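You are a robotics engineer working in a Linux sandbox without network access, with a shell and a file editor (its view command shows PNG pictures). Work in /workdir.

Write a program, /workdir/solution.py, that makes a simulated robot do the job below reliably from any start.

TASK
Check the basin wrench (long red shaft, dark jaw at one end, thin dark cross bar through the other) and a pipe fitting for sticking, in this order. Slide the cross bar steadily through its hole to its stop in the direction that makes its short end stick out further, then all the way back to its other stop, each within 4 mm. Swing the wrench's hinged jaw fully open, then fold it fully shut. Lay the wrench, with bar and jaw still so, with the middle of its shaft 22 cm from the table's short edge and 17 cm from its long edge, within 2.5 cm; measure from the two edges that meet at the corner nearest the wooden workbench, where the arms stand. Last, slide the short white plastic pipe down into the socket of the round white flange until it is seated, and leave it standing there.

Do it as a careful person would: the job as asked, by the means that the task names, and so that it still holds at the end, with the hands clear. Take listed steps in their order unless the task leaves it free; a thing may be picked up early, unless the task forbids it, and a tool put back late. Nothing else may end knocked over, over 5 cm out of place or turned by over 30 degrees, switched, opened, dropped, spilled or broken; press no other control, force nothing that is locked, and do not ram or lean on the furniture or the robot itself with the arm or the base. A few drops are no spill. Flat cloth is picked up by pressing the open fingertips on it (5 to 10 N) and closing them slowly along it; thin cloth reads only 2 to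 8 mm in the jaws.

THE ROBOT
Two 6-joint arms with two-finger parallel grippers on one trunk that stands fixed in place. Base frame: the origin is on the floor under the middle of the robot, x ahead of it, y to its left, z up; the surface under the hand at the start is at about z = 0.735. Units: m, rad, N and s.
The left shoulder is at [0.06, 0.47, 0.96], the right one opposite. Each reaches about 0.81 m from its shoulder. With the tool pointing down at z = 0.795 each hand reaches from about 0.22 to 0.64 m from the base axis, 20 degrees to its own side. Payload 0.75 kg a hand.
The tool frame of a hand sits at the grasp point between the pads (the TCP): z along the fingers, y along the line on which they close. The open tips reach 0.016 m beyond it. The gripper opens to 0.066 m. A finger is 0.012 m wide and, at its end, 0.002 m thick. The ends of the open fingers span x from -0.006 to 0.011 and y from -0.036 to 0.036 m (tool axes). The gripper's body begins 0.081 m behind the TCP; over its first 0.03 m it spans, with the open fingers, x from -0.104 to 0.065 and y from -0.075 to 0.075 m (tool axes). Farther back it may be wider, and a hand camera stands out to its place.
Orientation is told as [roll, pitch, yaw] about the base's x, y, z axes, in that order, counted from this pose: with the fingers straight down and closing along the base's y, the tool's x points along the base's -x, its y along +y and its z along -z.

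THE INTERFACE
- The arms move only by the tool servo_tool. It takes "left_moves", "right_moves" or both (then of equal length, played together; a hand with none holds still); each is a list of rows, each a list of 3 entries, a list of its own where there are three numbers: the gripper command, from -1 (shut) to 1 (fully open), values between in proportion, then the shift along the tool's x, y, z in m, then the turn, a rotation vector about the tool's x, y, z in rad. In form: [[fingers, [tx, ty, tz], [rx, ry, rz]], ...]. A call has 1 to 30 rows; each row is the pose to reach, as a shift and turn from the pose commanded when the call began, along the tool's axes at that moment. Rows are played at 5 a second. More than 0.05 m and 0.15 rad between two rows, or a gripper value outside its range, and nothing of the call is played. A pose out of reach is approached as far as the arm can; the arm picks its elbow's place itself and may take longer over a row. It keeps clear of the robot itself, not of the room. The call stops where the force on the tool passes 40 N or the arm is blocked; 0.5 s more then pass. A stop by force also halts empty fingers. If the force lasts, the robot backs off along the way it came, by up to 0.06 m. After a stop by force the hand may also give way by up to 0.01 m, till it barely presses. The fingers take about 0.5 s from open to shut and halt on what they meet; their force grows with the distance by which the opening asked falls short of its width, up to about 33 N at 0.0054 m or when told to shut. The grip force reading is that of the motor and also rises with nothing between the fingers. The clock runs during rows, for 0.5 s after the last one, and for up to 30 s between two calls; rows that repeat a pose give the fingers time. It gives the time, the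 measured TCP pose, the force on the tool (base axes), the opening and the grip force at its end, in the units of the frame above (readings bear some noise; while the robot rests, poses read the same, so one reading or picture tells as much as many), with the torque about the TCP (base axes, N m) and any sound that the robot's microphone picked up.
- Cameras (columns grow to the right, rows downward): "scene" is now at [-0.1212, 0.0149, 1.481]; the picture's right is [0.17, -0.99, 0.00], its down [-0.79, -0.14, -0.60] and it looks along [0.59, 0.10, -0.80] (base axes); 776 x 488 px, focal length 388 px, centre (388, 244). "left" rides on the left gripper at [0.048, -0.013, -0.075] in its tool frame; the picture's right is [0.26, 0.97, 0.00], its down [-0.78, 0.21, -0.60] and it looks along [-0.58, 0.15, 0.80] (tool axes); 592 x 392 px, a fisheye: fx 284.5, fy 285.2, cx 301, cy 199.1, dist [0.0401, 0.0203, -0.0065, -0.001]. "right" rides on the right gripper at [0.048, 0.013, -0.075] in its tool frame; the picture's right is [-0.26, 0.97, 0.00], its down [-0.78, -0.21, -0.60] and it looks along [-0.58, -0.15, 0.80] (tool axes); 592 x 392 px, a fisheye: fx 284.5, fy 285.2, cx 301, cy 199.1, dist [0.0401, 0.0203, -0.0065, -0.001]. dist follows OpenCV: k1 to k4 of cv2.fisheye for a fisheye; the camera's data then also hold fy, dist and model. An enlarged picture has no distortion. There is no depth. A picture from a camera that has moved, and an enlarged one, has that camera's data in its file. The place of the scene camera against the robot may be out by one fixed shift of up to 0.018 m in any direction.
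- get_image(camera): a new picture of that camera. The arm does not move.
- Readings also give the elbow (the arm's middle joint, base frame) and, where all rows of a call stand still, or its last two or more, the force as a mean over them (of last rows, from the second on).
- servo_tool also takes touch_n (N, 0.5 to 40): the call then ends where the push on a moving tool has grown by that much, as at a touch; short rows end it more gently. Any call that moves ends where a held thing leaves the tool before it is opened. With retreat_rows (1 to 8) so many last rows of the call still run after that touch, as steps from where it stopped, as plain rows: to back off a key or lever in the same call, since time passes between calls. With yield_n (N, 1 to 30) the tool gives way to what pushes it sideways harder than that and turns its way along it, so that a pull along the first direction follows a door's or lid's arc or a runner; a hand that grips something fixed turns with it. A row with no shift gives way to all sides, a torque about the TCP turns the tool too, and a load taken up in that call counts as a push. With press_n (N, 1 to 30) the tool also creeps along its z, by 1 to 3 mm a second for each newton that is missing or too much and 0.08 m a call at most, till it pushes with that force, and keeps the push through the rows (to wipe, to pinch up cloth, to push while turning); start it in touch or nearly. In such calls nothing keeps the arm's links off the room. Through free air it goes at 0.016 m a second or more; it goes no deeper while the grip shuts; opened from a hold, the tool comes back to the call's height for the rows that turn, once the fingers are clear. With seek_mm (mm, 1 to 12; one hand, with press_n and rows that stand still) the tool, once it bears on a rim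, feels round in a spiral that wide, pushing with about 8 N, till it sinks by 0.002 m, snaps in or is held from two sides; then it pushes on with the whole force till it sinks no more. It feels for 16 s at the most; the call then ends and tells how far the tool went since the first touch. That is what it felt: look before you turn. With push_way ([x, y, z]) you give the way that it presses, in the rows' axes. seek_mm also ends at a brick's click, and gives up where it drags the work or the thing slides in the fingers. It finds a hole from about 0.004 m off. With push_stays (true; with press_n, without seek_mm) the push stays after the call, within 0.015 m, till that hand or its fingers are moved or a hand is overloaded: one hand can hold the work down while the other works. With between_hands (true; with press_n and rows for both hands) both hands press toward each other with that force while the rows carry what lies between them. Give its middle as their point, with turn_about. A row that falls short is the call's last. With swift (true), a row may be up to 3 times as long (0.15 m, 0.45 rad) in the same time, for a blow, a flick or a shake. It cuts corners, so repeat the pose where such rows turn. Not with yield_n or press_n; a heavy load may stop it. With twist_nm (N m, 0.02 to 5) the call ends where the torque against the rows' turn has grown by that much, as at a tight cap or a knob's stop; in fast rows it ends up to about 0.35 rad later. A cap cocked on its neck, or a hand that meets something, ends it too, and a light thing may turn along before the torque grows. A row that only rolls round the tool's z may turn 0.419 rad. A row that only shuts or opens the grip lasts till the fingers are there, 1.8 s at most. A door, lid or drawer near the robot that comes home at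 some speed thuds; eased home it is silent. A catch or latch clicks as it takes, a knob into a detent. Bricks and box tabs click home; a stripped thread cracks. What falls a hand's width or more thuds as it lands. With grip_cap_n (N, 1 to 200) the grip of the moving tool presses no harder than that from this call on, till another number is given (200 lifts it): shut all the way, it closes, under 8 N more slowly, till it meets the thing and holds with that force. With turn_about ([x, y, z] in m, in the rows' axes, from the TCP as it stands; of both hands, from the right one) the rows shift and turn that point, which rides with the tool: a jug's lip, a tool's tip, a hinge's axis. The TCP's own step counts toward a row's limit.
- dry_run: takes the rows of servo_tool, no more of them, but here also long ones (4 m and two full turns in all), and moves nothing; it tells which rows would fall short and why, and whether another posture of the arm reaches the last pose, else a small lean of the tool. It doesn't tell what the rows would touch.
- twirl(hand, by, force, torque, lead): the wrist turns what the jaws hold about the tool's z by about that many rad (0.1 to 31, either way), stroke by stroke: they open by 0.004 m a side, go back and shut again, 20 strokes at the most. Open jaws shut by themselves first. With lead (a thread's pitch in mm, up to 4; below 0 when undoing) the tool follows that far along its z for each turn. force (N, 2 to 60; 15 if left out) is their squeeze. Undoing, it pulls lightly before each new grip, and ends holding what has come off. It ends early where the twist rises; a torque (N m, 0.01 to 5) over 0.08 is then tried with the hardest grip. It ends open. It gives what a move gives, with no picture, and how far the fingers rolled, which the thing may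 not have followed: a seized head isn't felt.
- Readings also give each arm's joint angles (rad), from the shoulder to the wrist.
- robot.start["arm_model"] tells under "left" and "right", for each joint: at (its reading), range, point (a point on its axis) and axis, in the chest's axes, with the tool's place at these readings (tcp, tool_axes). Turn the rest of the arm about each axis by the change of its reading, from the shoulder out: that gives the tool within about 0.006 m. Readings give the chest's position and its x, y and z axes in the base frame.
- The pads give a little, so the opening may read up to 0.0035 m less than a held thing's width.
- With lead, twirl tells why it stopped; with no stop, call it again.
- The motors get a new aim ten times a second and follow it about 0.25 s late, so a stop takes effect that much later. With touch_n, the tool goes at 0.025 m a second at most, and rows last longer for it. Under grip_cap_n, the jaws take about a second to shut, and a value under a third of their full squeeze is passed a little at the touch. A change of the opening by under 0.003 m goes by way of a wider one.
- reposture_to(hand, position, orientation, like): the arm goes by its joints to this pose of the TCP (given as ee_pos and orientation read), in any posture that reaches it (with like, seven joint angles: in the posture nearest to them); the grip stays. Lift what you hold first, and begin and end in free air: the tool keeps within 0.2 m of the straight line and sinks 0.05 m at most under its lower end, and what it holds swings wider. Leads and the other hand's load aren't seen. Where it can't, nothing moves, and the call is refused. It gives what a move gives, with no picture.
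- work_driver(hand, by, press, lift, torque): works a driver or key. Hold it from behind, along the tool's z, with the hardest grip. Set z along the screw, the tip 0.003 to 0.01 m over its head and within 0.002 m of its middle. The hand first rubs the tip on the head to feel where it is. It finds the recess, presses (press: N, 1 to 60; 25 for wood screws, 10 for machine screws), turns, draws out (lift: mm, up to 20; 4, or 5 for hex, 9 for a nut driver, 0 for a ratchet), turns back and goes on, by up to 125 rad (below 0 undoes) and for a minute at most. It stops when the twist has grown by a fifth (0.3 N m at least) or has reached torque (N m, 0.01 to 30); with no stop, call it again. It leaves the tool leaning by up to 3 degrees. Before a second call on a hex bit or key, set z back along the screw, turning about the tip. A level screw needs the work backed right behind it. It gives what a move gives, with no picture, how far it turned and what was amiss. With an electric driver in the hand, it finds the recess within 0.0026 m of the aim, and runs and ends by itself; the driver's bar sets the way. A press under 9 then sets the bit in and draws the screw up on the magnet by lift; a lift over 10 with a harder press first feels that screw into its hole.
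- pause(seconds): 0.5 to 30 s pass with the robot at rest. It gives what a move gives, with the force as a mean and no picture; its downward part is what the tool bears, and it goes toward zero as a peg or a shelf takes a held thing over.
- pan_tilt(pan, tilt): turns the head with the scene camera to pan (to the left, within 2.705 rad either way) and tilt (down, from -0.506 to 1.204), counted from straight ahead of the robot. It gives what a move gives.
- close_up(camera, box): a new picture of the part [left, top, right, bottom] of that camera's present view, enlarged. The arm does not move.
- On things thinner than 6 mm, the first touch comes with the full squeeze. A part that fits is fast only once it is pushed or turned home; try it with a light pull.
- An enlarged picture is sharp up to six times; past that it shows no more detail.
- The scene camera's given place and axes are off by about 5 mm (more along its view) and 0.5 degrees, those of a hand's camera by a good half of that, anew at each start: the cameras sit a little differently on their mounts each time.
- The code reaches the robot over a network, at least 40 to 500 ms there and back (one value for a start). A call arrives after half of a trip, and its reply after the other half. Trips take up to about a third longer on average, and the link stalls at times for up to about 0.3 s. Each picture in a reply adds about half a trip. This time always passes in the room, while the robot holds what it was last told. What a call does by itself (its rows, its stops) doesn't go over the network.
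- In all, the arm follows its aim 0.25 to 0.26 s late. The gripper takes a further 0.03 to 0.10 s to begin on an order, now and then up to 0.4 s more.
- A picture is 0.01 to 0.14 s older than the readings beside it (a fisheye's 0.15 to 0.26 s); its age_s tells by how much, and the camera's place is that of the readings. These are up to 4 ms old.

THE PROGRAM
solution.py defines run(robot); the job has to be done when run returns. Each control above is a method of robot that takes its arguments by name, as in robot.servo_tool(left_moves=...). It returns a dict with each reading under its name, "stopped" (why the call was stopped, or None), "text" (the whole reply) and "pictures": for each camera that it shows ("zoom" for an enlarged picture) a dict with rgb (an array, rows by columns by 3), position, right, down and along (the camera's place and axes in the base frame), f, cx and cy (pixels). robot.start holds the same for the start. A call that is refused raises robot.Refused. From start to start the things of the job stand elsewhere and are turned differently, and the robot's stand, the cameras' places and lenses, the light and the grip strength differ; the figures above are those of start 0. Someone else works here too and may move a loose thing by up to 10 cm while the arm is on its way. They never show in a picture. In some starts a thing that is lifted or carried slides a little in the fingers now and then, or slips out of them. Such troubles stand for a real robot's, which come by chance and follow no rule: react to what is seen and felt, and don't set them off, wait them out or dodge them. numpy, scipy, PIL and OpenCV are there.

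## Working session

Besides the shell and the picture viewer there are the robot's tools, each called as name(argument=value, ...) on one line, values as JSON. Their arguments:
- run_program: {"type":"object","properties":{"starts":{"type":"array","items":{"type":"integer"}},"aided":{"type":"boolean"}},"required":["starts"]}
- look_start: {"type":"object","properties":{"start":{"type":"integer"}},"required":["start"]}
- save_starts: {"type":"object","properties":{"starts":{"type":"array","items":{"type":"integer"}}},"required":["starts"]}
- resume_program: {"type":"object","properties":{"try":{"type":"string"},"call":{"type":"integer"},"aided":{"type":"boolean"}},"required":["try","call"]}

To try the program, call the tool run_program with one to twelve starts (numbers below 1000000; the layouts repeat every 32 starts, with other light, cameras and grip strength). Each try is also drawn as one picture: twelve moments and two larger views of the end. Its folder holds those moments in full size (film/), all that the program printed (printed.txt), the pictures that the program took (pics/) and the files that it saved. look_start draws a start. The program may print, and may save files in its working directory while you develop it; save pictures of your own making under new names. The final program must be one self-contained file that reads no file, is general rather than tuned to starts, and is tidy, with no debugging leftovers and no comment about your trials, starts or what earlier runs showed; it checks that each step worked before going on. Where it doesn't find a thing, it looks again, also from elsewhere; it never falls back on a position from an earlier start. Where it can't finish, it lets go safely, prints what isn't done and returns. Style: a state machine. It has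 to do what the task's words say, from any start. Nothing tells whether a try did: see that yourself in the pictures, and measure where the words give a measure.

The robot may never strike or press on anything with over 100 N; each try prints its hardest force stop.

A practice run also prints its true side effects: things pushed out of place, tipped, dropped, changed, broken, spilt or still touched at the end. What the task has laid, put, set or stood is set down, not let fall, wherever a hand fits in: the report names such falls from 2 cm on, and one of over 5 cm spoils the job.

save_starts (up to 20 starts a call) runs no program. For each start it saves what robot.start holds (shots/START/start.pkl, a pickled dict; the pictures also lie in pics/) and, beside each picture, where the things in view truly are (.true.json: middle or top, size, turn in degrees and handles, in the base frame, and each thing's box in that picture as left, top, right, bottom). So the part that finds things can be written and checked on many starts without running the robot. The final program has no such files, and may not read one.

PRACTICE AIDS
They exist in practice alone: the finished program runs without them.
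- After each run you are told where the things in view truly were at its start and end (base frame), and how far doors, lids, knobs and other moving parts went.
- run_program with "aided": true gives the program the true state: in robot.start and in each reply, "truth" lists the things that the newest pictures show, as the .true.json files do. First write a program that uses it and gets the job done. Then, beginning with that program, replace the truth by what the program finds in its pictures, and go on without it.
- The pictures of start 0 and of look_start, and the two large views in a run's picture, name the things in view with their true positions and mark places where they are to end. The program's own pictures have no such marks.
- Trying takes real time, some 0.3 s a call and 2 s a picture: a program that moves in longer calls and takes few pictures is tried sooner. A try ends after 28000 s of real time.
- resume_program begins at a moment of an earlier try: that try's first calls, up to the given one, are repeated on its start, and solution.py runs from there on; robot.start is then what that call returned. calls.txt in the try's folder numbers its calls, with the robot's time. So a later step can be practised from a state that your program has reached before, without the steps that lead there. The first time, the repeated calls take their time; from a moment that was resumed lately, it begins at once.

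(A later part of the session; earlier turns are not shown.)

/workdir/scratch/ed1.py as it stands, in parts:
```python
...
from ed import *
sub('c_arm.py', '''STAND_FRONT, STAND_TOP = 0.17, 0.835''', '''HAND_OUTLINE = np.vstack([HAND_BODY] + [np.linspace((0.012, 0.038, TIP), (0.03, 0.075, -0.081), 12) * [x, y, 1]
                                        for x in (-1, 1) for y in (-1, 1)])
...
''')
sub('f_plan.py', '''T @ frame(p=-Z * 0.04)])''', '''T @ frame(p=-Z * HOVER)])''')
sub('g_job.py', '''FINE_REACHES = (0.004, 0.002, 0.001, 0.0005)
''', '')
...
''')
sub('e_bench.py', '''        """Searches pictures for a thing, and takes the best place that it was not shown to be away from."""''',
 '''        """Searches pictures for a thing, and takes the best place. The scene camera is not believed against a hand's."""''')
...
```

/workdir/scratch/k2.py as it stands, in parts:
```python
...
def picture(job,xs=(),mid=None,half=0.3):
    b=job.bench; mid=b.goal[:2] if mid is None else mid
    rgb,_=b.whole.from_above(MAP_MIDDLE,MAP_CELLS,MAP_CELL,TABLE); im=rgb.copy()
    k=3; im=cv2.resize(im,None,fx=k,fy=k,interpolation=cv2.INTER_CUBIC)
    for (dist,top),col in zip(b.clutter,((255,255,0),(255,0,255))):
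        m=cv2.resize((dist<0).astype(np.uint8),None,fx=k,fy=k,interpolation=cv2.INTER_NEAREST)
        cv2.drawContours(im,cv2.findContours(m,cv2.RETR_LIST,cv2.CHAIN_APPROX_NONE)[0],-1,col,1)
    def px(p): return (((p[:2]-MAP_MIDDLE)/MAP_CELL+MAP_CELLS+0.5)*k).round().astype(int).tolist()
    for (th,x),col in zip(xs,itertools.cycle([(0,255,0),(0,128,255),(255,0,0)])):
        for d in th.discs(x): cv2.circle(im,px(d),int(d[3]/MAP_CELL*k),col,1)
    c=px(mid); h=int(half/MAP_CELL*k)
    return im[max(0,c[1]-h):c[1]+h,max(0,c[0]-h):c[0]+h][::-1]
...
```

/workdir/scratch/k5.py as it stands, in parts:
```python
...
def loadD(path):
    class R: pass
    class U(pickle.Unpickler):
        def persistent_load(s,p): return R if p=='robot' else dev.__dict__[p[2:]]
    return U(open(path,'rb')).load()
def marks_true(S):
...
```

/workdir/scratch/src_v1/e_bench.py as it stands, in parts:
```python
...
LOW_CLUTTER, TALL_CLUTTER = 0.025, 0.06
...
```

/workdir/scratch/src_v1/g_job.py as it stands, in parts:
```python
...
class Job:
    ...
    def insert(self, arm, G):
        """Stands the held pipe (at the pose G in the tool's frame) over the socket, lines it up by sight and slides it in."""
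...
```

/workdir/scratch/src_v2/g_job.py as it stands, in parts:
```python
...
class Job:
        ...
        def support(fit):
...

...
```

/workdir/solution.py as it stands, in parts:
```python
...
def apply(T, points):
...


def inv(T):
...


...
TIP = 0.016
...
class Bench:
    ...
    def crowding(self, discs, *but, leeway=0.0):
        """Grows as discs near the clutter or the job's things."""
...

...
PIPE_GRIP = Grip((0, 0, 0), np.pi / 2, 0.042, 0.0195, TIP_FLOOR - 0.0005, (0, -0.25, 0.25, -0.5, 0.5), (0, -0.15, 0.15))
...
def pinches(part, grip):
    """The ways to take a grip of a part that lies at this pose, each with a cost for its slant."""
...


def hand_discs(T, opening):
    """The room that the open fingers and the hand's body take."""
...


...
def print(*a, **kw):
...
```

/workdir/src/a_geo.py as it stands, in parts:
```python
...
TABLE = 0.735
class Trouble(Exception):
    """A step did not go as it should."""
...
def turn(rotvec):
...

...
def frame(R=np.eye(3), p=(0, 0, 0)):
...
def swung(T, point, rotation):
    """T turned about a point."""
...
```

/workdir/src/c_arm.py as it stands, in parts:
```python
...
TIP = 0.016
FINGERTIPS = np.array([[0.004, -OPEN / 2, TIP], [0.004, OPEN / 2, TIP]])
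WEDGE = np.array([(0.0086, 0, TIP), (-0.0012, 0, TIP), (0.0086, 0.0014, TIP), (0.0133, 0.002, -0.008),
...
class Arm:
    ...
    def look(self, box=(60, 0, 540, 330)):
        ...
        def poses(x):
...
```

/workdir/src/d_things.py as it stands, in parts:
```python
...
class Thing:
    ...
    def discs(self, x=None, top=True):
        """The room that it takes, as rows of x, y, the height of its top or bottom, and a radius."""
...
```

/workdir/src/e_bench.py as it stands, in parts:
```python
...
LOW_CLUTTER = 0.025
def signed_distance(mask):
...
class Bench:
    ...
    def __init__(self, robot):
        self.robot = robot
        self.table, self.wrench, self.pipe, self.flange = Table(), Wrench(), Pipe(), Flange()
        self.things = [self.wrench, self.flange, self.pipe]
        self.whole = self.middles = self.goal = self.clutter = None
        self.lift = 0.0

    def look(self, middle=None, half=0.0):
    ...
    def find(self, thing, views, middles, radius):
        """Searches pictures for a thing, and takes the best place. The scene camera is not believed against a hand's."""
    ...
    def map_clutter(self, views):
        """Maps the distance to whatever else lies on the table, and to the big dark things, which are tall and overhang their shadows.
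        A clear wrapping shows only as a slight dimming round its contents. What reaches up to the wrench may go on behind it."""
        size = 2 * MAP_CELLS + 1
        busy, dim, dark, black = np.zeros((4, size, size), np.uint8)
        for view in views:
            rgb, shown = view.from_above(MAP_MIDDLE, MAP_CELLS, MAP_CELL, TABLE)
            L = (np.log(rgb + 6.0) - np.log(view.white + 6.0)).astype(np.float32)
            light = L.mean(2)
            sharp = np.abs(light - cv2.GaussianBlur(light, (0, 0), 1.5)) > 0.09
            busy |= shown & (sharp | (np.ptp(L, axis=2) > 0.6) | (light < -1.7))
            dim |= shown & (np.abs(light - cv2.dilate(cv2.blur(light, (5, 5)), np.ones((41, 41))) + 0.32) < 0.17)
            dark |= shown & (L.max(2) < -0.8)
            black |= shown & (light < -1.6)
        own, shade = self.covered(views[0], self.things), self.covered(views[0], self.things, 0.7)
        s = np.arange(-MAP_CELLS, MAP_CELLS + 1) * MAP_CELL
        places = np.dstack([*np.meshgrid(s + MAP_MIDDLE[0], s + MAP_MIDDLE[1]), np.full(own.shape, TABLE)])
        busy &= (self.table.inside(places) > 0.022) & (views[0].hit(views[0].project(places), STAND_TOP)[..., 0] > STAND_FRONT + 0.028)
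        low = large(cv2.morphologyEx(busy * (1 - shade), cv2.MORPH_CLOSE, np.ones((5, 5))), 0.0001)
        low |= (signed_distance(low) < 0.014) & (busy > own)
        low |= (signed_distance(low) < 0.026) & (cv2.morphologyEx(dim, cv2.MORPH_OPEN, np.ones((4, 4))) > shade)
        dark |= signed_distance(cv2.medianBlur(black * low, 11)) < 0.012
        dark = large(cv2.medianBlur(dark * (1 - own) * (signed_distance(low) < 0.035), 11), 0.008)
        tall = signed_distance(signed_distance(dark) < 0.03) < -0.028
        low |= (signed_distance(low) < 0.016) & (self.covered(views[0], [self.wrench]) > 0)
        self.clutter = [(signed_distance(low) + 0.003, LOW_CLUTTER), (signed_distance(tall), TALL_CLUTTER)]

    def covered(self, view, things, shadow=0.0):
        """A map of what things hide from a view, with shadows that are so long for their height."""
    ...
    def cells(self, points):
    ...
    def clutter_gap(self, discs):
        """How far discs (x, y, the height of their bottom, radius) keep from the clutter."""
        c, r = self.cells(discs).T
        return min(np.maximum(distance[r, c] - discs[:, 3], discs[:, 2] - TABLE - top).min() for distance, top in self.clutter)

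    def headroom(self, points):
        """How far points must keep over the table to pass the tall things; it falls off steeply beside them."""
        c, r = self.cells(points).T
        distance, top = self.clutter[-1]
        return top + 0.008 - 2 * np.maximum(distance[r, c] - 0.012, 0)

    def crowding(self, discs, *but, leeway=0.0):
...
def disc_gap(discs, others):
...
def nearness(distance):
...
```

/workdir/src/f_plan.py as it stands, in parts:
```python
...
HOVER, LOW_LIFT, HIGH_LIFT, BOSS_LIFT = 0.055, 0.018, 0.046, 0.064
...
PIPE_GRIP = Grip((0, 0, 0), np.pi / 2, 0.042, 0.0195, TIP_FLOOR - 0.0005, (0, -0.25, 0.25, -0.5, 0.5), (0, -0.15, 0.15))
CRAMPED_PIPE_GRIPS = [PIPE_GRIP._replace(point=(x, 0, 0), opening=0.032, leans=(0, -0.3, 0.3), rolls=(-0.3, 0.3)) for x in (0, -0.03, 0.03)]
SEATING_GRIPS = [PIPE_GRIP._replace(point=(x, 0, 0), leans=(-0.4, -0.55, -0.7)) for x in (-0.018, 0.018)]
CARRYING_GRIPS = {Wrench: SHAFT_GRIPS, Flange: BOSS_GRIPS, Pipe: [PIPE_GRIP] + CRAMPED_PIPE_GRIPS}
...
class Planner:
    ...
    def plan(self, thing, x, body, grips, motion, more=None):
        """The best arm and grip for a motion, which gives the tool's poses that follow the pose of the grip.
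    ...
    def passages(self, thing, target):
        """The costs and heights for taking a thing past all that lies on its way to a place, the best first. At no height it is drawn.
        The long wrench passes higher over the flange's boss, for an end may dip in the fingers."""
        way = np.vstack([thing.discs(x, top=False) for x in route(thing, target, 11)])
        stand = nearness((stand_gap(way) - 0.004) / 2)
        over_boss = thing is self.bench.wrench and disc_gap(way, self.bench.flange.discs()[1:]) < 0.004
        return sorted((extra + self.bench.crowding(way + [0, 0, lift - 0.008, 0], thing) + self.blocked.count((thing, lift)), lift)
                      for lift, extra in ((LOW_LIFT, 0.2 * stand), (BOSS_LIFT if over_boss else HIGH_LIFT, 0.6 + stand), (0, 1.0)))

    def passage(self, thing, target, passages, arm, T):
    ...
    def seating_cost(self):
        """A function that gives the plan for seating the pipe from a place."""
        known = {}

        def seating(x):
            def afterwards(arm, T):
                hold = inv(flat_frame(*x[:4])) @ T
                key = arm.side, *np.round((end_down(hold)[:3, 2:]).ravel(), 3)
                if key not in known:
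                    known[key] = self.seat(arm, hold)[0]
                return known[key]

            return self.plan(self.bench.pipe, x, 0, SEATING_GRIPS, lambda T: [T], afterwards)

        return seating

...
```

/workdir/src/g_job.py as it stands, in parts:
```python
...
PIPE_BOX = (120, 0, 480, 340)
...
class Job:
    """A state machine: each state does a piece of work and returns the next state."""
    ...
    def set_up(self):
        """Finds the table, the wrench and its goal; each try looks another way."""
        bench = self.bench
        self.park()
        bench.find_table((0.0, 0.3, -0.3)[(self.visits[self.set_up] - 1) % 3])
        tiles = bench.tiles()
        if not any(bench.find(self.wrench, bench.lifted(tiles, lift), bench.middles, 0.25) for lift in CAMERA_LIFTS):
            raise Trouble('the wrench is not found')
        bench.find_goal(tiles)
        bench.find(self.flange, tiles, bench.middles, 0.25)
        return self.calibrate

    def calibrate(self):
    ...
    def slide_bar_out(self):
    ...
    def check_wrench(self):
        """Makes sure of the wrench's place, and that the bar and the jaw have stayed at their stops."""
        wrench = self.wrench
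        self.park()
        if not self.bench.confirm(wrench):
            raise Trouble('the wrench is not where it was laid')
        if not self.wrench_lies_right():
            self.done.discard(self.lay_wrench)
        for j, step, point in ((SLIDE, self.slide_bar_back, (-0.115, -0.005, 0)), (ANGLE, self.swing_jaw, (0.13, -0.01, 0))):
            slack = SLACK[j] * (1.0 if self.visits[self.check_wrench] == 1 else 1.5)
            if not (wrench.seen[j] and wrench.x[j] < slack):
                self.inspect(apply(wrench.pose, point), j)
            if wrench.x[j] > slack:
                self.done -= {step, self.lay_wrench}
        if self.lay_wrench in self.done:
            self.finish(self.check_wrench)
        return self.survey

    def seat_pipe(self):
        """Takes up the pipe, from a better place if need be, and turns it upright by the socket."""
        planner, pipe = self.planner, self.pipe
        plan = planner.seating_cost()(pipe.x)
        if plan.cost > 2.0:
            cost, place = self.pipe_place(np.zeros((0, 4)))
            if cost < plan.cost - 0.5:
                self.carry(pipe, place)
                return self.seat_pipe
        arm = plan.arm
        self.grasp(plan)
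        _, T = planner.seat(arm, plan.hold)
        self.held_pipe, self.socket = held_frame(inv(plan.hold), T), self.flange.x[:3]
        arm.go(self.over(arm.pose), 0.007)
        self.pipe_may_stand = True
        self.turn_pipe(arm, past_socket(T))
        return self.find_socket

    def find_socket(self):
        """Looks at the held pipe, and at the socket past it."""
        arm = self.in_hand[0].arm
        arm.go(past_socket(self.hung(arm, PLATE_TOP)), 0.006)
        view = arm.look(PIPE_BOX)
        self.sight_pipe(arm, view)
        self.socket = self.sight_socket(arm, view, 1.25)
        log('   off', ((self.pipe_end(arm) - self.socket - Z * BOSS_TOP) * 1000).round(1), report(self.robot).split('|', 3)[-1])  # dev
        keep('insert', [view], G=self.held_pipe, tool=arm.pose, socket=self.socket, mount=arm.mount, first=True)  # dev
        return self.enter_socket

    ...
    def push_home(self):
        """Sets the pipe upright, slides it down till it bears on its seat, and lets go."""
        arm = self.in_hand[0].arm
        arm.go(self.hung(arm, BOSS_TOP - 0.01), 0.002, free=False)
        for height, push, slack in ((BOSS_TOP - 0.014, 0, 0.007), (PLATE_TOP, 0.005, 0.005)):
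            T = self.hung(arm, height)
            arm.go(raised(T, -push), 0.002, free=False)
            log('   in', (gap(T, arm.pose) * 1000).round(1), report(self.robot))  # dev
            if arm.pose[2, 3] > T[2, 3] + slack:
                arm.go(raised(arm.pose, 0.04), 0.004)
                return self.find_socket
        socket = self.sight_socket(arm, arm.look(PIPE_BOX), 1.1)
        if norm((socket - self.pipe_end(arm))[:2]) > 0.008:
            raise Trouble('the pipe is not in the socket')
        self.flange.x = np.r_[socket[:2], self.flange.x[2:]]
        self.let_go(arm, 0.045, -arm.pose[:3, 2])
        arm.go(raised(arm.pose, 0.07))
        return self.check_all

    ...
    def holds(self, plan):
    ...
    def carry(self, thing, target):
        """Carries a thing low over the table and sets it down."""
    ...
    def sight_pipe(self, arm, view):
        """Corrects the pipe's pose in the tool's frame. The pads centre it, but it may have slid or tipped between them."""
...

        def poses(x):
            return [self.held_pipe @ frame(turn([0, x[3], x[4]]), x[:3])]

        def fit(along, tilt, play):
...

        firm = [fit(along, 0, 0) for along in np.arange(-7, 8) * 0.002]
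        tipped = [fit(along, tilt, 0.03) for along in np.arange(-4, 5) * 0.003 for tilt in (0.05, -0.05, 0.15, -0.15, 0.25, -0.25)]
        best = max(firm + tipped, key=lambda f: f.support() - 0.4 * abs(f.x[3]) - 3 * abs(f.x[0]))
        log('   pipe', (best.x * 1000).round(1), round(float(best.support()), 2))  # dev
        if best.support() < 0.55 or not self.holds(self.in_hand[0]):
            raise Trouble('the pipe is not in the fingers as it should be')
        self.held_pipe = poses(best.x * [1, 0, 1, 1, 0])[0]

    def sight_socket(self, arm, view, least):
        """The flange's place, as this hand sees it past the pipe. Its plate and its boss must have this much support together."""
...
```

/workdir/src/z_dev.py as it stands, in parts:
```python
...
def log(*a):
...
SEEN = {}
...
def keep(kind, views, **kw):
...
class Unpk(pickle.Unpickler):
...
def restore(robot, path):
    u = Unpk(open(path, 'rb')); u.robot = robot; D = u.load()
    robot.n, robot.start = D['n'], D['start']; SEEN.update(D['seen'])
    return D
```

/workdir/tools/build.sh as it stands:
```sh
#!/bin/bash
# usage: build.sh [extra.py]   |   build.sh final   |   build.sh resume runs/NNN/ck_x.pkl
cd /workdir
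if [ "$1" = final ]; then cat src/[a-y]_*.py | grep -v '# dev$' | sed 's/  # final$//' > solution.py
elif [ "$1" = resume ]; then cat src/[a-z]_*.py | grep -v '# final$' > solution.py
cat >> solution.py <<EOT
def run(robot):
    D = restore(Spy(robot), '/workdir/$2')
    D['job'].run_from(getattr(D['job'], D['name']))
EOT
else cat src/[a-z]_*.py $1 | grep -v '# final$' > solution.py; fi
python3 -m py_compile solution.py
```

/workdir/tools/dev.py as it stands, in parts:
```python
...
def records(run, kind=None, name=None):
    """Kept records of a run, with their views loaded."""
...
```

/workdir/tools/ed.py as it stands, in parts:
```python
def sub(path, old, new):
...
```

```bash
cd /workdir && cp scratch/final_v11.py solution.py && cat tools/ed.py && cat scratch/n1.py && cat > scratch/p5.py <<'EOF'
import sys; sys.path.insert(0,'tools'); sys.path.insert(0,'scratch')
from k5 import *
job=loadD('runs/068_start436/ck_183_seat_pipe.pkl')['job']; p=job.planner; b=job.bench; pipe=job.pipe
for op in (0.028,0.032,0.036):
 for y in (0,-0.003,-0.005,-0.007,-0.009):
  row=[]
  for roll in (-0.3,-0.15,0,0.15,0.3):
    g=PIPE_GRIP._replace(point=(-0.03,y,0),opening=op,leans=(0,),rolls=(roll,))
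    s,T=next(pinches(pipe.pose,g)); d=hand_discs(T,op)
    tips=apply(inv(pipe.pose)@T,[[0,-op/2,TIP],[0,op/2,TIP]])
    row.append('%.1f (%.0f %.0f)'%(b.crowding(d,pipe,leeway=0.003),*sorted(tips[:,1]*1000)))
  print(op,y,row)
EOF
python3 scratch/p5.py
```

```text
def sub(path, old, new):
    path = '/workdir/src/' + path if '/' not in path else path
    s = open(path).read()
    assert s.count(old) == 1, (path, old, s.count(old))
    open(path, 'w').write(s.replace(old, new))
def block(path, start, end, new):
    """Replaces from the line that begins with start up to (not including) the one that begins with end."""
    path = '/workdir/src/' + path
    s = open(path).read()
    assert s.count(start) == 1, (start, s.count(start))
    i = s.index(start); j = s.index(end, i + len(start))
    open(path, 'w').write(s[:i] + new + s[j:])
import sys; sys.path.insert(0,'tools'); sys.path.insert(0,'scratch')
from k5 import *
files=sorted(glob.glob('runs/05[4578]_*/ck_*seat_pipe.pkl')+glob.glob('runs/063_*/ck_*seat_pipe.pkl'))
for f in files:
    D=loadD(f); job=D['job']; p=job.planner; pipe=job.pipe; p.tried=[]
    t=time.process_time(); plan=p.seating_cost()(pipe.x); t1=time.process_time()-t
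    real=p.seat(plan.arm,plan.hold)[0] if plan.arm else np.inf
    s='%-48s cost %5.2f seat %5.2f %s t %.1f'%(f[5:],plan.cost,real,plan.arm.side if plan.arm else None,t1)
    if plan.cost>2:
        t=time.process_time(); c,pl=job.pipe_place(np.zeros((0,4))); t1=time.process_time()-t
        s+=' | place %.2f t %.0f'%(c,t1)
        if pl is not None: s+=' carry %.2f then %.2f'%(p.carrying(pipe,pl).cost,p.seating_cost()(pl).cost)
    print(s,flush=True)
0.028 0 ['8.3 (-15 12)', '7.6 (-15 13)', '7.1 (-14 14)', '6.3 (-13 15)', '6.2 (-12 15)']
0.028 -0.003 ['7.1 (-18 9)', '6.9 (-18 10)', '6.9 (-17 11)', '4.6 (-16 12)', '4.5 (-15 12)']
0.028 -0.005 ['5.7 (-20 7)', '5.6 (-20 8)', '5.6 (-19 9)', '3.6 (-18 10)', '3.4 (-17 10)']
0.028 -0.007 ['4.5 (-22 5)', '4.3 (-22 6)', '4.3 (-21 7)', '3.6 (-20 8)', '2.4 (-19 8)']
0.028 -0.009 ['3.3 (-24 3)', '3.2 (-24 4)', '3.2 (-23 5)', '2.9 (-22 6)', '2.2 (-21 6)']
0.032 0 ['8.3 (-16 14)', '7.6 (-17 15)', '7.1 (-16 16)', '7.0 (-15 17)', '5.6 (-14 16)']
0.032 -0.003 ['8.3 (-19 11)', '7.6 (-20 12)', '7.1 (-19 13)', '5.7 (-18 14)', '5.5 (-17 13)']
0.032 -0.005 ['7.1 (-21 9)', '6.9 (-22 10)', '6.9 (-21 11)', '4.6 (-20 12)', '4.4 (-19 11)']
0.032 -0.007 ['5.8 (-23 7)', '5.6 (-24 8)', '5.6 (-23 9)', '3.4 (-22 10)', '3.3 (-21 9)']
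0.032 -0.009 ['4.5 (-25 5)', '4.3 (-26 6)', '4.3 (-25 7)', '3.3 (-24 8)', '2.9 (-23 7)']
0.036 0 ['8.3 (-18 16)', '7.6 (-19 17)', '7.2 (-18 18)', '7.2 (-17 19)', '4.7 (-16 18)']
0.036 -0.003 ['8.3 (-21 13)', '7.6 (-22 14)', '7.1 (-21 15)', '6.6 (-20 16)', '4.7 (-19 15)']
0.036 -0.005 ['8.3 (-23 11)', '7.6 (-24 12)', '7.1 (-23 13)', '5.7 (-22 14)', '4.7 (-21 13)']
0.036 -0.007 ['7.2 (-25 9)', '7.0 (-26 10)', '6.9 (-25 11)', '4.5 (-24 12)', '4.2 (-23 11)']
0.036 -0.009 ['5.9 (-27 7)', '5.6 (-28 8)', '5.6 (-27 9)', '3.4 (-26 10)', '3.1 (-25 9)']
```

```bash
cd /workdir && grep place scratch/n1_v12.txt; cat > scratch/ed6.py <<'EOF'
import sys; sys.path.insert(0,'tools')
from ed import *
sub('e_bench.py', """        self.whole = self.middles = self.goal = self.clutter = None
        self.lift = 0.0
""", """        self.whole = self.middles = self.goal = self.clutter = None
        self.lift, self.eaves = 0.0, np.inf
""")
sub('e_bench.py', """        A clear wrapping shows only as a slight dimming round its contents. What reaches up to the wrench may go on behind it.\"\"\"""",
"""        A clear wrapping shows only as a slight dimming round its contents. What reaches up to the wrench may go on behind it.
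        The eaves are kept from map to map, for a thing that comes to lie under them hides their shadow.\"\"\"""")
sub('e_bench.py', """(signed_distance(tall), TALL_CLUTTER)]
""", """(signed_distance(tall), TALL_CLUTTER)]
        self.eaves = np.minimum(self.eaves, signed_distance(tall))
""")
sub('e_bench.py', """    def headroom(self, points):
        \"\"\"How far points must keep over the table to pass the tall things; it falls off steeply beside them.\"\"\"
        c, r = self.cells(points).T
        distance, top = self.clutter[-1]
        return top + 0.008 - 2 * np.maximum(distance[r, c] - 0.012, 0)
""", """    def overhang(self, discs):
        \"\"\"Grows as discs get under the eaves of a tall thing, from where they cannot be lifted high.\"\"\"
        c, r = self.cells(discs).T
        return 2 * nearness((self.eaves[r, c] - discs[:, 3]).min())

    def headroom(self, points):
        \"\"\"How far points must keep over the table to pass the tall things; it falls off steeply beside them.\"\"\"
        c, r = self.cells(points).T
        return TALL_CLUTTER + 0.008 - 2 * np.maximum(self.eaves[r, c] - 0.012, 0)
""")
sub('g_job.py', """        bench.find(self.flange, tiles, bench.middles, 0.25)
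        return self.calibrate""", """        bench.find(self.flange, tiles, bench.middles, 0.25)
        bench.map_clutter(tiles)
        return self.calibrate""")
sub('f_plan.py', """        over_boss = thing is self.bench.wrench and disc_gap(way, self.bench.flange.discs()[1:]) < 0.004
        return sorted((extra + self.bench.crowding(way + [0, 0, lift - 0.008, 0], thing) + self.blocked.count((thing, lift)), lift)
                      for lift, extra in ((LOW_LIFT, 0.2 * stand), (BOSS_LIFT if over_boss else HIGH_LIFT, 0.6 + stand), (0, 1.0)))
""", """        high = BOSS_LIFT if thing is self.bench.wrench and disc_gap(way, self.bench.flange.discs()[1:]) < 0.004 else HIGH_LIFT
        return sorted((extra + self.bench.crowding(way + [0, 0, lift - 0.008, 0], thing) + self.blocked.count((thing, lift)), lift)
                      for lift, extra in ((LOW_LIFT, 0.2 * stand), (high, 0.6 + stand + self.bench.overhang(thing.discs())), (0, 1.0)))
""")
sub('f_plan.py', """            return self.plan(self.bench.pipe, x, 0, SEATING_GRIPS, lambda T: [T], afterwards)
""", """            plan = self.plan(pipe, x, 0, SEATING_GRIPS, lambda T: [T], afterwards)
            return plan._replace(cost=plan.cost + self.bench.overhang(pipe.discs(x)))
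""")
sub('f_plan.py', """        known = {}
""", """        pipe, known = self.bench.pipe, {}
""")
sub('f_plan.py', """CRAMPED_PIPE_GRIPS = [PIPE_GRIP._replace(point=(x, 0, 0), opening=0.032, leans=(0, -0.3, 0.3), rolls=(-0.3, 0.3)) for x in (0, -0.03, 0.03)]
""", """CRAMPED_PIPE_GRIPS = [PIPE_GRIP._replace(point=(x, y, 0), opening=0.032, leans=(0, -0.3, 0.3), rolls=(-0.3, 0.3))
                      for y in (0, -0.006, 0.006) for x in (0, -0.03, 0.03)]
""")
sub('g_job.py', "if cost < plan.cost - 0.5:\n                self.carry(pipe", "if cost < 1.5 * (plan.cost - 1):\n                self.carry(pipe")
EOF
python3 scratch/ed6.py; cat > scratch/n3.py <<'EOF'
import sys; sys.path.insert(0,'tools'); sys.path.insert(0,'scratch')
from k5 import *
def with_eaves(f):
    run=os.path.dirname(f); D=loadD(f); b=D['job'].bench
    first=sorted(glob.glob(run+'/ck_*slide_bar_out.pkl'))
    b.eaves=b.clutter[1][0]
    if first: b.eaves=np.minimum(b.eaves,loadD(first[0])['job'].bench.clutter[1][0])
    return D
if __name__=='__main__':
  for f in sorted(glob.glob('runs/05[4578]_*/ck_*seat_pipe.pkl')+glob.glob('runs/06[378]_*/ck_*seat_pipe.pkl')):
    job=with_eaves(f)['job']; b=job.bench; out=[]
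    for th in (job.pipe,job.wrench):
        d=th.discs(); c,r=b.cells(d).T
        out+=[(b.clutter[1][0][r,c]-d[:,3]).min()*1000,(b.eaves[r,c]-d[:,3]).min()*1000]
    if min(out)<15: print(f[5:],np.round(out))
EOF
python3 scratch/n3.py
```

```text
054_start214/ck_148_seat_pipe.pkl                cost  4.95 seat  1.07 right t 0.1 | place 2.74 t 30 carry 1.90 then 0.46
058_start278/ck_147_seat_pipe.pkl                cost  6.29 seat  1.02 right t 0.2 | place 4.18 t 26 carry 3.06 then 0.81
063_start357/ck_127_seat_pipe.pkl                cost  6.44 seat  0.30 right t 0.1 | place 3.40 t 56 carry 2.47 then 0.69
063_start357/ck_170_seat_pipe.pkl                cost  6.45 seat  0.30 right t 0.1 | place 3.39 t 57 carry 2.47 then 0.68
054_start200/ck_131_seat_pipe.pkl [ 14.  14. 146. 146.]
054_start213/ck_173_seat_pipe.pkl [ 18.  15. 143. 143.]
055_start223/ck_160_seat_pipe.pkl [ 10.  10. 138. 138.]
058_start287/ck_127_seat_pipe.pkl [ 10.  10. 153. 153.]
063_start357/ck_127_seat_pipe.pkl [ 18.  -6. 168. 160.]
063_start357/ck_170_seat_pipe.pkl [ 19.  -4. 170. 161.]
067_start424/ck_129_seat_pipe.pkl [ 15.  15. 166. 166.]
068_start430/ck_183_seat_pipe.pkl [ 17.  14. 161. 160.]
068_start436/ck_145_seat_pipe.pkl [ 16. -29.  65.  64.]
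```

```bash
cd /workdir && cat > scratch/ed7.py <<'EOF'
import sys; sys.path.insert(0,'tools')
from ed import *
sub('e_bench.py', """        self.whole = self.middles = self.goal = self.clutter = None
        self.lift, self.eaves = 0.0, np.inf
""", """        self.whole = self.middles = self.goal = None
        self.low = self.tall = self.eaves = np.inf
        self.lift = 0.0
""")
sub('e_bench.py', """        self.clutter = [(signed_distance(low) + 0.003, LOW_CLUTTER), (signed_distance(tall), TALL_CLUTTER)]
        self.eaves = np.minimum(self.eaves, signed_distance(tall))
""", """        self.low, self.tall = signed_distance(low) + 0.003, signed_distance(tall)
        self.eaves = np.minimum(self.eaves, self.tall)
""")
sub('e_bench.py', """        return min(np.maximum(distance[r, c] - discs[:, 3], discs[:, 2] - TABLE - top).min() for distance, top in self.clutter)
""", """        height = discs[:, 2] - TABLE
        layers = (self.low[r, c], LOW_CLUTTER), (np.where(height < LOW_CLUTTER, self.tall[r, c], self.eaves[r, c]), TALL_CLUTTER)
        return min(np.maximum(distance - discs[:, 3], height - top).min() for distance, top in layers)
""")
sub('g_job.py', """            return [self.held_pipe @ frame(turn([0, x[3], x[4]]), x[:3])]
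""", """            return [swung(self.held_pipe, PADS, Y * x[3]) @ frame(turn(Z * x[4]), x[:3])]
""")
sub('g_job.py', """        tipped = [fit(along, tilt, 0.03) for along in np.arange(-4, 5) * 0.003 for tilt in (0.05, -0.05, 0.15, -0.15, 0.25, -0.25)]
        best = max(firm + tipped, key=lambda f: f.support() - 0.4 * abs(f.x[3]) - 3 * abs(f.x[0]))
        log('   pipe', (best.x * 1000).round(1), round(float(best.support()), 2))  # dev
        if best.support() < 0.55 or not self.holds(self.in_hand[0]):
            raise Trouble('the pipe is not in the fingers as it should be')
        self.held_pipe = poses(best.x * [1, 0, 1, 1, 0])[0]
""", """        tipped = [fit(along, tilt, 0.03) for along in np.arange(-4, 5) * 0.003 for tilt in np.linspace(-0.65, 0.65, 14)]
        best = max(firm + tipped, key=lambda f: f.support() - 0.4 * min(abs(f.x[3]), 0.3) - 3 * abs(f.x[0]))
        log('   pipe', (best.x * 1000).round(1), round(float(best.support()), 2))  # dev
        if best.support() < 0.55 or not self.holds(self.in_hand[0]):
            raise Trouble('the pipe is not in the fingers as it should be')
        self.held_pipe = poses(best.x * [1, 0, 1, 1, 0])[0]
        if abs(best.x[3]) > 0.3:
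            raise Trouble('the pipe has tipped in the fingers')
""")
sub('c_arm.py', """FINGERTIPS = np""", """PADS = np.array([0.004, 0, TIP / 2])
FINGERTIPS = np""")
sub('g_job.py', """        socket = self.sight_socket(arm, arm.look(PIPE_BOX), 1.1)
""", """        view = arm.look(PIPE_BOX)
        keep('home', [view], G=self.held_pipe, tool=arm.pose, socket=self.socket, mount=arm.mount)  # dev
        socket = self.sight_socket(arm, view, 1.1)
""")
sub('g_job.py', """        view = arm.look(PIPE_BOX)
        self.sight_pipe(arm, view)
""", """        view = arm.look(PIPE_BOX)
        keep('held', [view], G=self.held_pipe, tool=arm.pose, socket=self.socket, mount=arm.mount)  # dev
        self.sight_pipe(arm, view)
""")
sub('z_dev.py', """    robot.n, robot.start = D['n'], D['start']; SEEN.update(D['seen'])
""", """    robot.n, robot.start = D['n'], D['start']; SEEN.update(D['seen'])
    def load(p): u = Unpk(open(p, 'rb')); u.robot = robot; return u.load()
    upgrade(D, path, load)
""")
open('src/z_dev.py','a').write('''def upgrade(D, path, load):
    import glob
    b = D['job'].bench
    if not hasattr(b, 'eaves'):
        b.low = b.tall = b.eaves = np.inf
        if b.clutter:
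            b.low, b.tall, b.eaves = b.clutter[0][0], b.clutter[1][0], b.clutter[1][0]
            for f in sorted(glob.glob(os.path.dirname(path) + '/ck_*slide_bar_out.pkl'))[:1]: b.eaves = np.minimum(b.eaves, load(f)['job'].bench.clutter[1][0])
''')
sub('/workdir/scratch/k5.py', "    return U(open(path,'rb')).load()", "    D=U(open(path,'rb')).load(); upgrade(D,path,lambda p:U(open(p,'rb')).load()); return D")
sub('/workdir/scratch/k2.py', "for (dist,top),col in zip(b.clutter,((255,255,0),(255,0,255))):", "for dist,col in zip((b.low,b.eaves,b.tall),((255,255,0),(0,255,255),(255,0,255))):")
EOF
python3 scratch/ed7.py; tail -18 src/z_dev.py; grep -n "def swung" -A4 src/a_geo.py; grep -n "clutter\b" src/*.py | grep -v '"""'; tools/build.sh resume runs/068_start436/ck_145_seat_pipe.pkl
```

```text
    if 'truth' not in job.robot.start or name in ('set_up', 'calibrate', 'recover'): return
    job.bench.whole.features = None
    with open('ck_%03d_%s.pkl' % (job.robot.n, name), 'wb') as f:
        Pk(f).dump({'job': job, 'name': name, 'n': job.robot.n, 'start': job.robot.start, 'seen': SEEN, **kw})
def restore(robot, path):
    u = Unpk(open(path, 'rb')); u.robot = robot; D = u.load()
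    robot.n, robot.start = D['n'], D['start']; SEEN.update(D['seen'])
    def load(p): u = Unpk(open(p, 'rb')); u.robot = robot; return u.load()
    upgrade(D, path, load)
    return D
def upgrade(D, path, load):
    import glob
    b = D['job'].bench
    if not hasattr(b, 'eaves'):
        b.low = b.tall = b.eaves = np.inf
        if b.clutter:
            b.low, b.tall, b.eaves = b.clutter[0][0], b.clutter[1][0], b.clutter[1][0]
            for f in sorted(glob.glob(os.path.dirname(path) + '/ck_*slide_bar_out.pkl'))[:1]: b.eaves = np.minimum(b.eaves, load(f)['job'].bench.clutter[1][0])
83:def swung(T, point, rotation):
84-    """T turned about a point."""
85-    R = turn(rotation)
86-    return frame(R, point - R @ point) @ T
87-
src/e_bench.py:105:    def map_clutter(self, views):
src/g_job.py:75:        bench.map_clutter(tiles)
src/g_job.py:107:        bench.map_clutter(tiles)
src/z_dev.py:71:        if b.clutter:
src/z_dev.py:72:            b.low, b.tall, b.eaves = b.clutter[0][0], b.clutter[1][0], b.clutter[1][0]
src/z_dev.py:73:            for f in sorted(glob.glob(os.path.dirname(path) + '/ck_*slide_bar_out.pkl'))[:1]: b.eaves = np.minimum(b.eaves, load(f)['job'].bench.clutter[1][0])
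```

resume_program(try="068_start436", call=145, aided=true)

```text
start 436: the program ran to its end; ended at 480 s after 50 calls; force stops 0; side effects: none; picture: runs/069_start436/film.png
truly, at the start (base frame, m): wrench cross bar middle [0.305, 0.009, 0.744], slid to 0.008 (shut 0.0, open 0.03); wrench jaw middle [0.524, 0.176, 0.746], turned to 0.2 degrees (shut 0.0, open 60.0); basin wrench middle [0.415, 0.08, 0.745], turned 46.0 degrees; white pipe stub middle [0.396, -0.102, 0.746], turned 132.0 degrees; socket flange middle [0.476, -0.046, 0.751], turned -156.0 degrees; bagged supply tube middle [0.379, 0.251, 0.745], turned 43.0 degrees; rubber eraser block middle [0.552, -0.177, 0.747], turned 35.0 degrees; square key middle [0.58, -0.175, 0.742], turned -56.0 degrees; rubber stopper middle [0.574, -0.202, 0.746], turned 45.0 degrees; dark nut middle [0.588, -0.166, 0.741], turned 45.0 degrees; brass slug middle [0.6, -0.157, 0.741], turned 45.0 degrees; carpenter pencil middle [0.604, -0.139, 0.741], turned 27.0 degrees; steel coupler middle [0.604, -0.177, 0.744], turned 45.0 degrees; large roller wheel middle [0.537, 0.104, 0.747], turned to 0.7 degrees (shut 0.0, open 360.0); rubber washer middle [0.623, -0.156, 0.74], turned 45.0 degrees; large socket middle [0.636, -0.143, 0.748], turned 45.0 degrees
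truly, at the end (base frame, m): wrench cross bar middle [0.283, 0.037, 0.744], slid to 0.0 (shut 0.0, open 0.03); wrench jaw middle [0.559, 0.048, 0.746], turned to 0.1 degrees (shut 0.0, open 60.0); basin wrench middle [0.416, 0.028, 0.745], turned 13.0 degrees; white pipe stub middle [0.472, -0.041, 0.796], turned 84.0 degrees; socket flange middle [0.472, -0.041, 0.751], turned -154.0 degrees; bagged supply tube middle [0.379, 0.251, 0.745], turned 43.0 degrees
truly, parts that move: wrench cross bar slides from 0 (shut) to 30 (open) mm: 8 at the start, -0 to 30 on the way, 0 at the end; wrench jaw turns from 0 (shut) to 60 (open) degrees: 0.2 at the start, -0 to 60 on the way, 0.1 at the end; large roller wheel turns from 0 (shut) to 360 (open) degrees: 0.7 at the start, 0.7 to 0.7 on the way, 0.7 at the end; small roller wheel turns from 0 (shut) to 360 (open) degrees: 0.4 at the start, 0.4 to 0.4 on the way, 0.4 at the end; left tool box latch turns from 0 (shut) to 100 (open) degrees: 84 at the start, 84 to 84 on the way, 84 at the end
The job is done.
```

```bash
cd /workdir && cut -c1-200 runs/069_start436/out.txt | grep -v "stands\|parts"; tools/build.sh resume runs/068_start436/ck_156_find_socket.pkl
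```

```text
== seat_pipe W 416,28,745 y13 t0 | 0.0 | 0.1 | P 467,-159,746 y131 t19 | F 476,-46,751 y-156 t0
plan white pipe 0 0.19 right [ 43.  48.  76. -17.  57. -79.]
   track white pipe [(0.33, 0.95, [-1.0, 0.0, 0.0, -4.0])]
   down [-1.8  0.2 -0.7  0.3  3.7  1.7]
   down [-0.2 -0.   1.1 -0.  -2.   0.6]
   down [ 0.3  0.5  0.7  3.9 -4.9 -0.2]
   held 0.0202 [-0.   0.1  0.6  0.6 -1.4  0.6] W 416,28,745 y13 t0 | 0.0 | 0.1 | P 468,-159,746 y131 t19 | F 476,-46,751 y-156 t0
   lifted 0.018 [  2.1   2.7   3.5  12.1 -11.8   1.6] W 416,28,745 y13 t0 | 0.0 | 0.1 | P 470,-156,767 y131 t20 | F 476,-46,751 y-156 t0
   carried [-1.6  0.7  0.9  3.4 -5.4  1.6] 0.0202 W 416,28,745 y13 t0 | 0.0 | 0.1 | P 426,-139,765 y131 t20 | F 476,-46,751 y-156 t0
   set [ 0.6 -0.5 -0.3 -1.9  2.9  0.1] W 416,28,745 y13 t0 | 0.0 | 0.1 | P 429,-140,746 y131 t19 | F 476,-46,751 y-156 t0
   track white pipe [(0.42, 0.96, [-0.0, 1.0, 0.0, -5.0])]
== seat_pipe W 416,28,745 y13 t0 | 0.0 | 0.1 | P 428,-140,746 y131 t19 | F 476,-46,751 y-156 t0
plan white pipe 0 0.47 right [ 56.  51.  76. -33.  66. 122.]
   track white pipe [(0.32, 0.89, [-0.0, -2.0, 0.0, -2.0])]
   down [-0.8 -2.1 -0.9 -7.   8.2 -5. ]
   down [-0.3 -0.6 -0.7 -0.6  1.2  0.6]
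   down [-0.4 -0.5 -0.1 -0.7  1.   0.6]
   held 0.0205 [ 0.6  0.7  0.2  2.  -4.7  2.2] W 416,28,745 y13 t0 | 0.0 | 0.1 | P 428,-140,746 y132 t19 | F 476,-46,751 y-156 t0
== find_socket W 416,28,745 y13 t0 | 0.0 | 0.1 | P 496,-40,837 y62 t90 | F 476,-46,751 y-156 t0
   pipe [ 0.3  0.5  1.   4.4 12.3] 0.98
   socket [-0.9  1.1 -1.3] [1.0, 0.89]
   off [22.3  6.  24.1]  P 497,-40,844 y50 t90 | F 476,-46,751 y-156 t0
== enter_socket W 416,28,745 y13 t0 | 0.0 | 0.1 | P 497,-40,844 y50 t90 | F 476,-46,751 y-156 t0
   weave [-1.8  1.6 -3.1]  P 486,-39,815 y19 t76 | F 474,-44,751 y-155 t0
== push_home W 416,28,745 y13 t0 | 0.0 | 0.1 | P 486,-39,815 y19 t76 | F 474,-44,751 y-155 t0
   in [-0.8  3.1 -0.2  4.3  4.5  0.4] W 416,28,745 y13 t0 | 0.0 | 0.1 | P 472,-41,805 y10 t89 | F 471,-41,751 y-154 t0
   in [ 0.1  2.6  2.   8.  -8.1  8.2] W 416,28,745 y13 t0 | 0.0 | 0.1 | P 473,-41,796 y2 t89 | F 472,-41,751 y-154 t0
   socket [-2.1  3.2  1.3] [0.81, 0.99]
== check_all W 416,28,745 y13 t0 | 0.0 | 0.1 | P 472,-41,796 y84 t90 | F 472,-41,751 y-154 t0
   track basin wrench [(0.3, 0.7, [1.0, -1.0, 0.0, -3.0])]
off goal [  2.2 -12.3]
The job is done.
```

resume_program(try="068_start436", call=156, aided=true)

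```text
start 436: the program ran to its end; ended at 554 s after 70 calls; force stops 0; side effects: emery strip tipped; emery strip was pushed out of place; picture: runs/070_start436/film.png
truly, at the start (base frame, m): wrench cross bar middle [0.305, 0.009, 0.744], slid to 0.008 (shut 0.0, open 0.03); wrench jaw middle [0.524, 0.176, 0.746], turned to 0.2 degrees (shut 0.0, open 60.0); basin wrench middle [0.415, 0.08, 0.745], turned 46.0 degrees; white pipe stub middle [0.396, -0.102, 0.746], turned 132.0 degrees; socket flange middle [0.476, -0.046, 0.751], turned -156.0 degrees; bagged supply tube middle [0.379, 0.251, 0.745], turned 43.0 degrees; rubber eraser block middle [0.552, -0.177, 0.747], turned 35.0 degrees; square key middle [0.58, -0.175, 0.742], turned -56.0 degrees; rubber stopper middle [0.574, -0.202, 0.746], turned 45.0 degrees; dark nut middle [0.588, -0.166, 0.741], turned 45.0 degrees; brass slug middle [0.6, -0.157, 0.741], turned 45.0 degrees; carpenter pencil middle [0.604, -0.139, 0.741], turned 27.0 degrees; steel coupler middle [0.604, -0.177, 0.744], turned 45.0 degrees; large roller wheel middle [0.537, 0.104, 0.747], turned to 0.7 degrees (shut 0.0, open 360.0); rubber washer middle [0.623, -0.156, 0.74], turned 45.0 degrees; large socket middle [0.636, -0.143, 0.748], turned 45.0 degrees
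truly, at the end (base frame, m): wrench cross bar middle [0.283, 0.037, 0.744], slid to 0.0 (shut 0.0, open 0.03); wrench jaw middle [0.559, 0.048, 0.746], turned to 0.1 degrees (shut 0.0, open 60.0); basin wrench middle [0.416, 0.028, 0.745], turned 13.0 degrees; white pipe stub middle [0.481, -0.043, 0.796], turned 103.0 degrees; socket flange middle [0.481, -0.043, 0.751], turned -158.0 degrees; bagged supply tube middle [0.379, 0.251, 0.745], turned 43.0 degrees
truly, parts that move: wrench cross bar slides from 0 (shut) to 30 (open) mm: 8 at the start, 0 to 8 on the way, 0 at the end; wrench jaw turns from 0 (shut) to 60 (open) degrees: 0.2 at the start, 0.1 to 0.2 on the way, 0.1 at the end; large roller wheel turns from 0 (shut) to 360 (open) degrees: 0.7 at the start, 0.7 to 0.7 on the way, 0.7 at the end; left tool box latch turns from 0 (shut) to 100 (open) degrees: 84 at the start, 84 to 84 on the way, 84 at the end
Trouble: the pipe has tipped in the fingers
The job is done.
```

```bash
cd /workdir && cut -c1-200 runs/070_start436/out.txt | grep -v "stands\|parts\|down" | head -14; tools/build.sh resume runs/068_start436/ck_175_survey.pkl
```

```text
== find_socket W 416,28,745 y13 t0 | 0.0 | 0.1 | P 504,-36,847 y-159 t126 | F 476,-46,751 y-156 t0
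   pipe [ -3.5   1.1  -0.6 656.  -11.5] 0.88
Trouble: the pipe has tipped in the fingers
== recover W 416,28,745 y13 t0 | 0.0 | 0.1 | P 503,-38,840 y-159 t125 | F 476,-46,751 y-156 t0
== survey W 416,28,745 y13 t0 | 0.0 | 0.1 | P 471,-159,746 y131 t0 | F 476,-46,751 y-156 t0
   track basin wrench [(0.29, 0.64, [1.0, -1.0, 0.0, -3.0])]
   track flange [(0.56, 0.96, [0.0, 0.0, 0.0, 0.0])]
   track white pipe [(0.27, 0.9, [5.0, 1.0, 0.0, 11.0])]
== seat_pipe W 416,28,745 y13 t0 | 0.0 | 0.1 | P 471,-159,746 y131 t0 | F 476,-46,751 y-156 t0
plan white pipe 0 0.29 right [ 42.  49.  75. -17.  58. 100.]
   track white pipe [(0.26, 0.96, [-1.0, -1.0, 0.0, -9.0])]
   held 0.0203 [ 0.4  0.2  0.2  0.8 -1.2  0.2] W 416,28,745 y13 t0 | 0.0 | 0.1 | P 471,-159,746 y131 t1 | F 476,-46,751 y-156 t0
   lifted 0.018 [-0.1 -0.5 -1.5  2.9 -3.1 -1. ] W 416,28,745 y13 t0 | 0.0 | 0.1 | P 470,-159,762 y131 t1 | F 476,-46,751 y-156 t0
   carried [ 2.   1.3  2.   3.6 -6.4 -2.2] 0.0202 W 416,28,745 y13 t0 | 0.0 | 0.1 | P 434,-137,766 y132 t1 | F 476,-46,751 y-156 t0
```

resume_program(try="068_start436", call=175, aided=true)

```text
start 436: the program ran to its end; ended at 587 s after 59 calls; force stops 0; side effects: emery strip tipped; emery strip was pushed out of place; picture: runs/071_start436/film.png
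truly, at the start (base frame, m): wrench cross bar middle [0.305, 0.009, 0.744], slid to 0.008 (shut 0.0, open 0.03); wrench jaw middle [0.524, 0.176, 0.746], turned to 0.2 degrees (shut 0.0, open 60.0); basin wrench middle [0.415, 0.08, 0.745], turned 46.0 degrees; white pipe stub middle [0.396, -0.102, 0.746], turned 132.0 degrees; socket flange middle [0.476, -0.046, 0.751], turned -156.0 degrees; bagged supply tube middle [0.379, 0.251, 0.745], turned 43.0 degrees; rubber eraser block middle [0.552, -0.177, 0.747], turned 35.0 degrees; square key middle [0.58, -0.175, 0.742], turned -56.0 degrees; rubber stopper middle [0.574, -0.202, 0.746], turned 45.0 degrees; dark nut middle [0.588, -0.166, 0.741], turned 45.0 degrees; brass slug middle [0.6, -0.157, 0.741], turned 45.0 degrees; carpenter pencil middle [0.604, -0.139, 0.741], turned 27.0 degrees; steel coupler middle [0.604, -0.177, 0.744], turned 45.0 degrees; large roller wheel middle [0.537, 0.104, 0.747], turned to 0.7 degrees (shut 0.0, open 360.0); rubber washer middle [0.623, -0.156, 0.74], turned 45.0 degrees; large socket middle [0.636, -0.143, 0.748], turned 45.0 degrees
truly, at the end (base frame, m): wrench cross bar middle [0.283, 0.038, 0.744], slid to 0.0 (shut 0.0, open 0.03); wrench jaw middle [0.56, 0.048, 0.746], turned to 0.1 degrees (shut 0.0, open 60.0); basin wrench middle [0.417, 0.029, 0.745], turned 13.0 degrees; white pipe stub middle [0.47, -0.044, 0.796], turned 161.0 degrees; socket flange middle [0.47, -0.044, 0.751], turned -155.0 degrees; bagged supply tube middle [0.379, 0.251, 0.745], turned 43.0 degrees
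truly, parts that move: wrench cross bar slides from 0 (shut) to 30 (open) mm: 8 at the start, 0 to 8 on the way, 0 at the end; wrench jaw turns from 0 (shut) to 60 (open) degrees: 0.2 at the start, 0.1 to 0.2 on the way, 0.1 at the end; large roller wheel turns from 0 (shut) to 360 (open) degrees: 0.7 at the start, 0.7 to 0.7 on the way, 0.7 at the end; left tool box latch turns from 0 (shut) to 100 (open) degrees: 84 at the start, 84 to 84 on the way, 84 at the end
The job is done.
```

```bash
cd /workdir && cut -c1-200 runs/071_start436/out.txt | grep -v "stands\|parts" | head -18; cat > scratch/p6.py <<'EOF'
import sys; sys.path.insert(0,'tools'); sys.path.insert(0,'scratch')
from dev import *
import dev
class A: pass
for run in sorted(glob.glob('runs/%s*'%sys.argv[1])):
  for kind in ('held','home'):
    for r in records(run[5:],kind):
        if not r['views']: continue
        j=Job.__new__(Job); j.held_pipe=r['G']; j.holds=lambda p:True; j.in_hand=[0]; a=A(); a.mount=r['mount']
        print(run[5:],kind,end='')
        t=time.time()
        try: j.sight_pipe(a,r['views'][0])
        except Trouble as e: print(e)
print(time.time()-t)
EOF
python3 scratch/p6.py '0[67][019]_start436'
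```

```text
== survey W 416,28,745 y13 t0 | 0.0 | 0.1 | P 477,22,746 y-167 t47 | F 470,-50,751 y-156 t0
   track basin wrench [(0.23, 0.58, [1.0, -1.0, 0.0, -3.0])]
   track flange [(0.59, 0.96, [1.0, -4.0, 0.0, 0.0])]
   track white pipe [(0.0, 0.19, [5.0, -18.0, 0.0, 11.0])]
   find white pipe [(0.2, 0.72, [0.484, 0.014]), (0.16, 0.73, [0.484, 0.014]), (0.16, 0.6, [0.302, 0.162]), (0.15, 0.6, [0.302, 0.162]), (0.15, 0.58, [0.693, 0.364])]
   track white pipe [(0.14, 0.91, [-0.0, -1.0, 0.0, -2.0])]
== seat_pipe W 416,28,745 y13 t0 | 0.0 | 0.1 | P 477,22,746 y-167 t47 | F 470,-50,751 y-156 t0
plan white pipe 0 4.83 right [48. 58. 57.  5. 41. 34.]
   track white pipe [(0.35, 0.99, [1.0, -0.0, 0.0, 3.0])]
   down [ 1.5 -0.   1.5 -1.1 -4.8  2. ]
   down [ 0.5  0.1 -0.5 -3.6 -1.2  1.3]
   down [ 0.6  0.4  2.9 -1.  -4.8  3.9]
   touch [3.6, 4.7, 4.5] 9.4
   held 0.0199 [-0.7  1.2  6.6  0.7  1.6 -0.1] W 417,29,745 y13 t0 | 0.0 | 0.1 | P 479,19,747 y-167 t60 | F 470,-50,751 y-156 t0
   lifted 0.046 [ 1.4  0.7  2.7  3.6 -4.  -3.5] W 417,29,745 y13 t0 | 0.0 | 0.1 | P 481,18,768 y-168 t60 | F 470,-50,751 y-156 t0
   carried [-1.  -0.7 -2.2 -7.7 -5.2  1.6] 0.0199 W 417,29,745 y13 t0 | 0.0 | 0.1 | P 379,77,792 y-145 t60 | F 470,-50,751 y-156 t0
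   set [ 2.9  2.3  2.  10.9 -5.2 -0.6] W 417,29,745 y13 t0 | 0.0 | 0.1 | P 383,80,750 y-145 t60 | F 470,-50,751 y-156 t0
   track white pipe [(0.38, 0.96, [6.0, -2.0, 0.0, -5.0])]
069_start436 held   pipe [ 0.3  0.5  1.   4.4 12.3] 0.98
069_start436 home   pipe [ 0.4 -0.5 -1.1  0.  -7.9] 0.91
070_start436 held   pipe [ -3.5   1.1  -0.6 656.  -11.5] 0.88
the pipe has tipped in the fingers
070_start436 held   pipe [ 0.9  0.5  1.   0.  10.1] 0.97
070_start436 home   pipe [ 0.1  0.2 -0.3  0.   2.2] 0.92
071_start436 held   pipe [  0.   -0.1   0.1   0.  -14.5] 0.98
071_start436 home   pipe [ -0.6  -0.2   0.7   0.  -14.1] 0.87
1.0477442741394043
```

```bash
cd /workdir && python3 - <<'EOF'
import sys; sys.path.insert(0,'tools')
from ed import *
sub('g_job.py', "(1.0 if self.visits[self.check_wrench] == 1 else 1.5)", "(1.0 if self.visits[self.check_wrench] < 3 else 1.5)")
EOF
tools/build.sh && rm -rf scratch/src_v13 && cp -r src scratch/src_v13; cat tools/brief.sh
```

```text
#!/bin/bash
for d in "$@"; do for r in /workdir/runs/$d*; do echo -n "$(basename $r): "; grep -E "^(==|Trouble|plan|room|berth|Not|The job|Traceback|.*Error)" $r/out.txt | awk '/^==/{sub("slide_bar_","",$2); printf "%s ",$2;next} /^plan/{for(i=2;i<=NF;i++) if($i=="left"||$i=="right"){printf "(%s %s%s) ",substr($2,1,1),$(i-1),substr($i,1,1)};next} /^(berth|room)/{printf "[%s %s] ",$1,$2;next} {printf "<%s> ",substr($0,1,110)}' | sed 's/set_up calibrate survey//'; echo; done; done
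```

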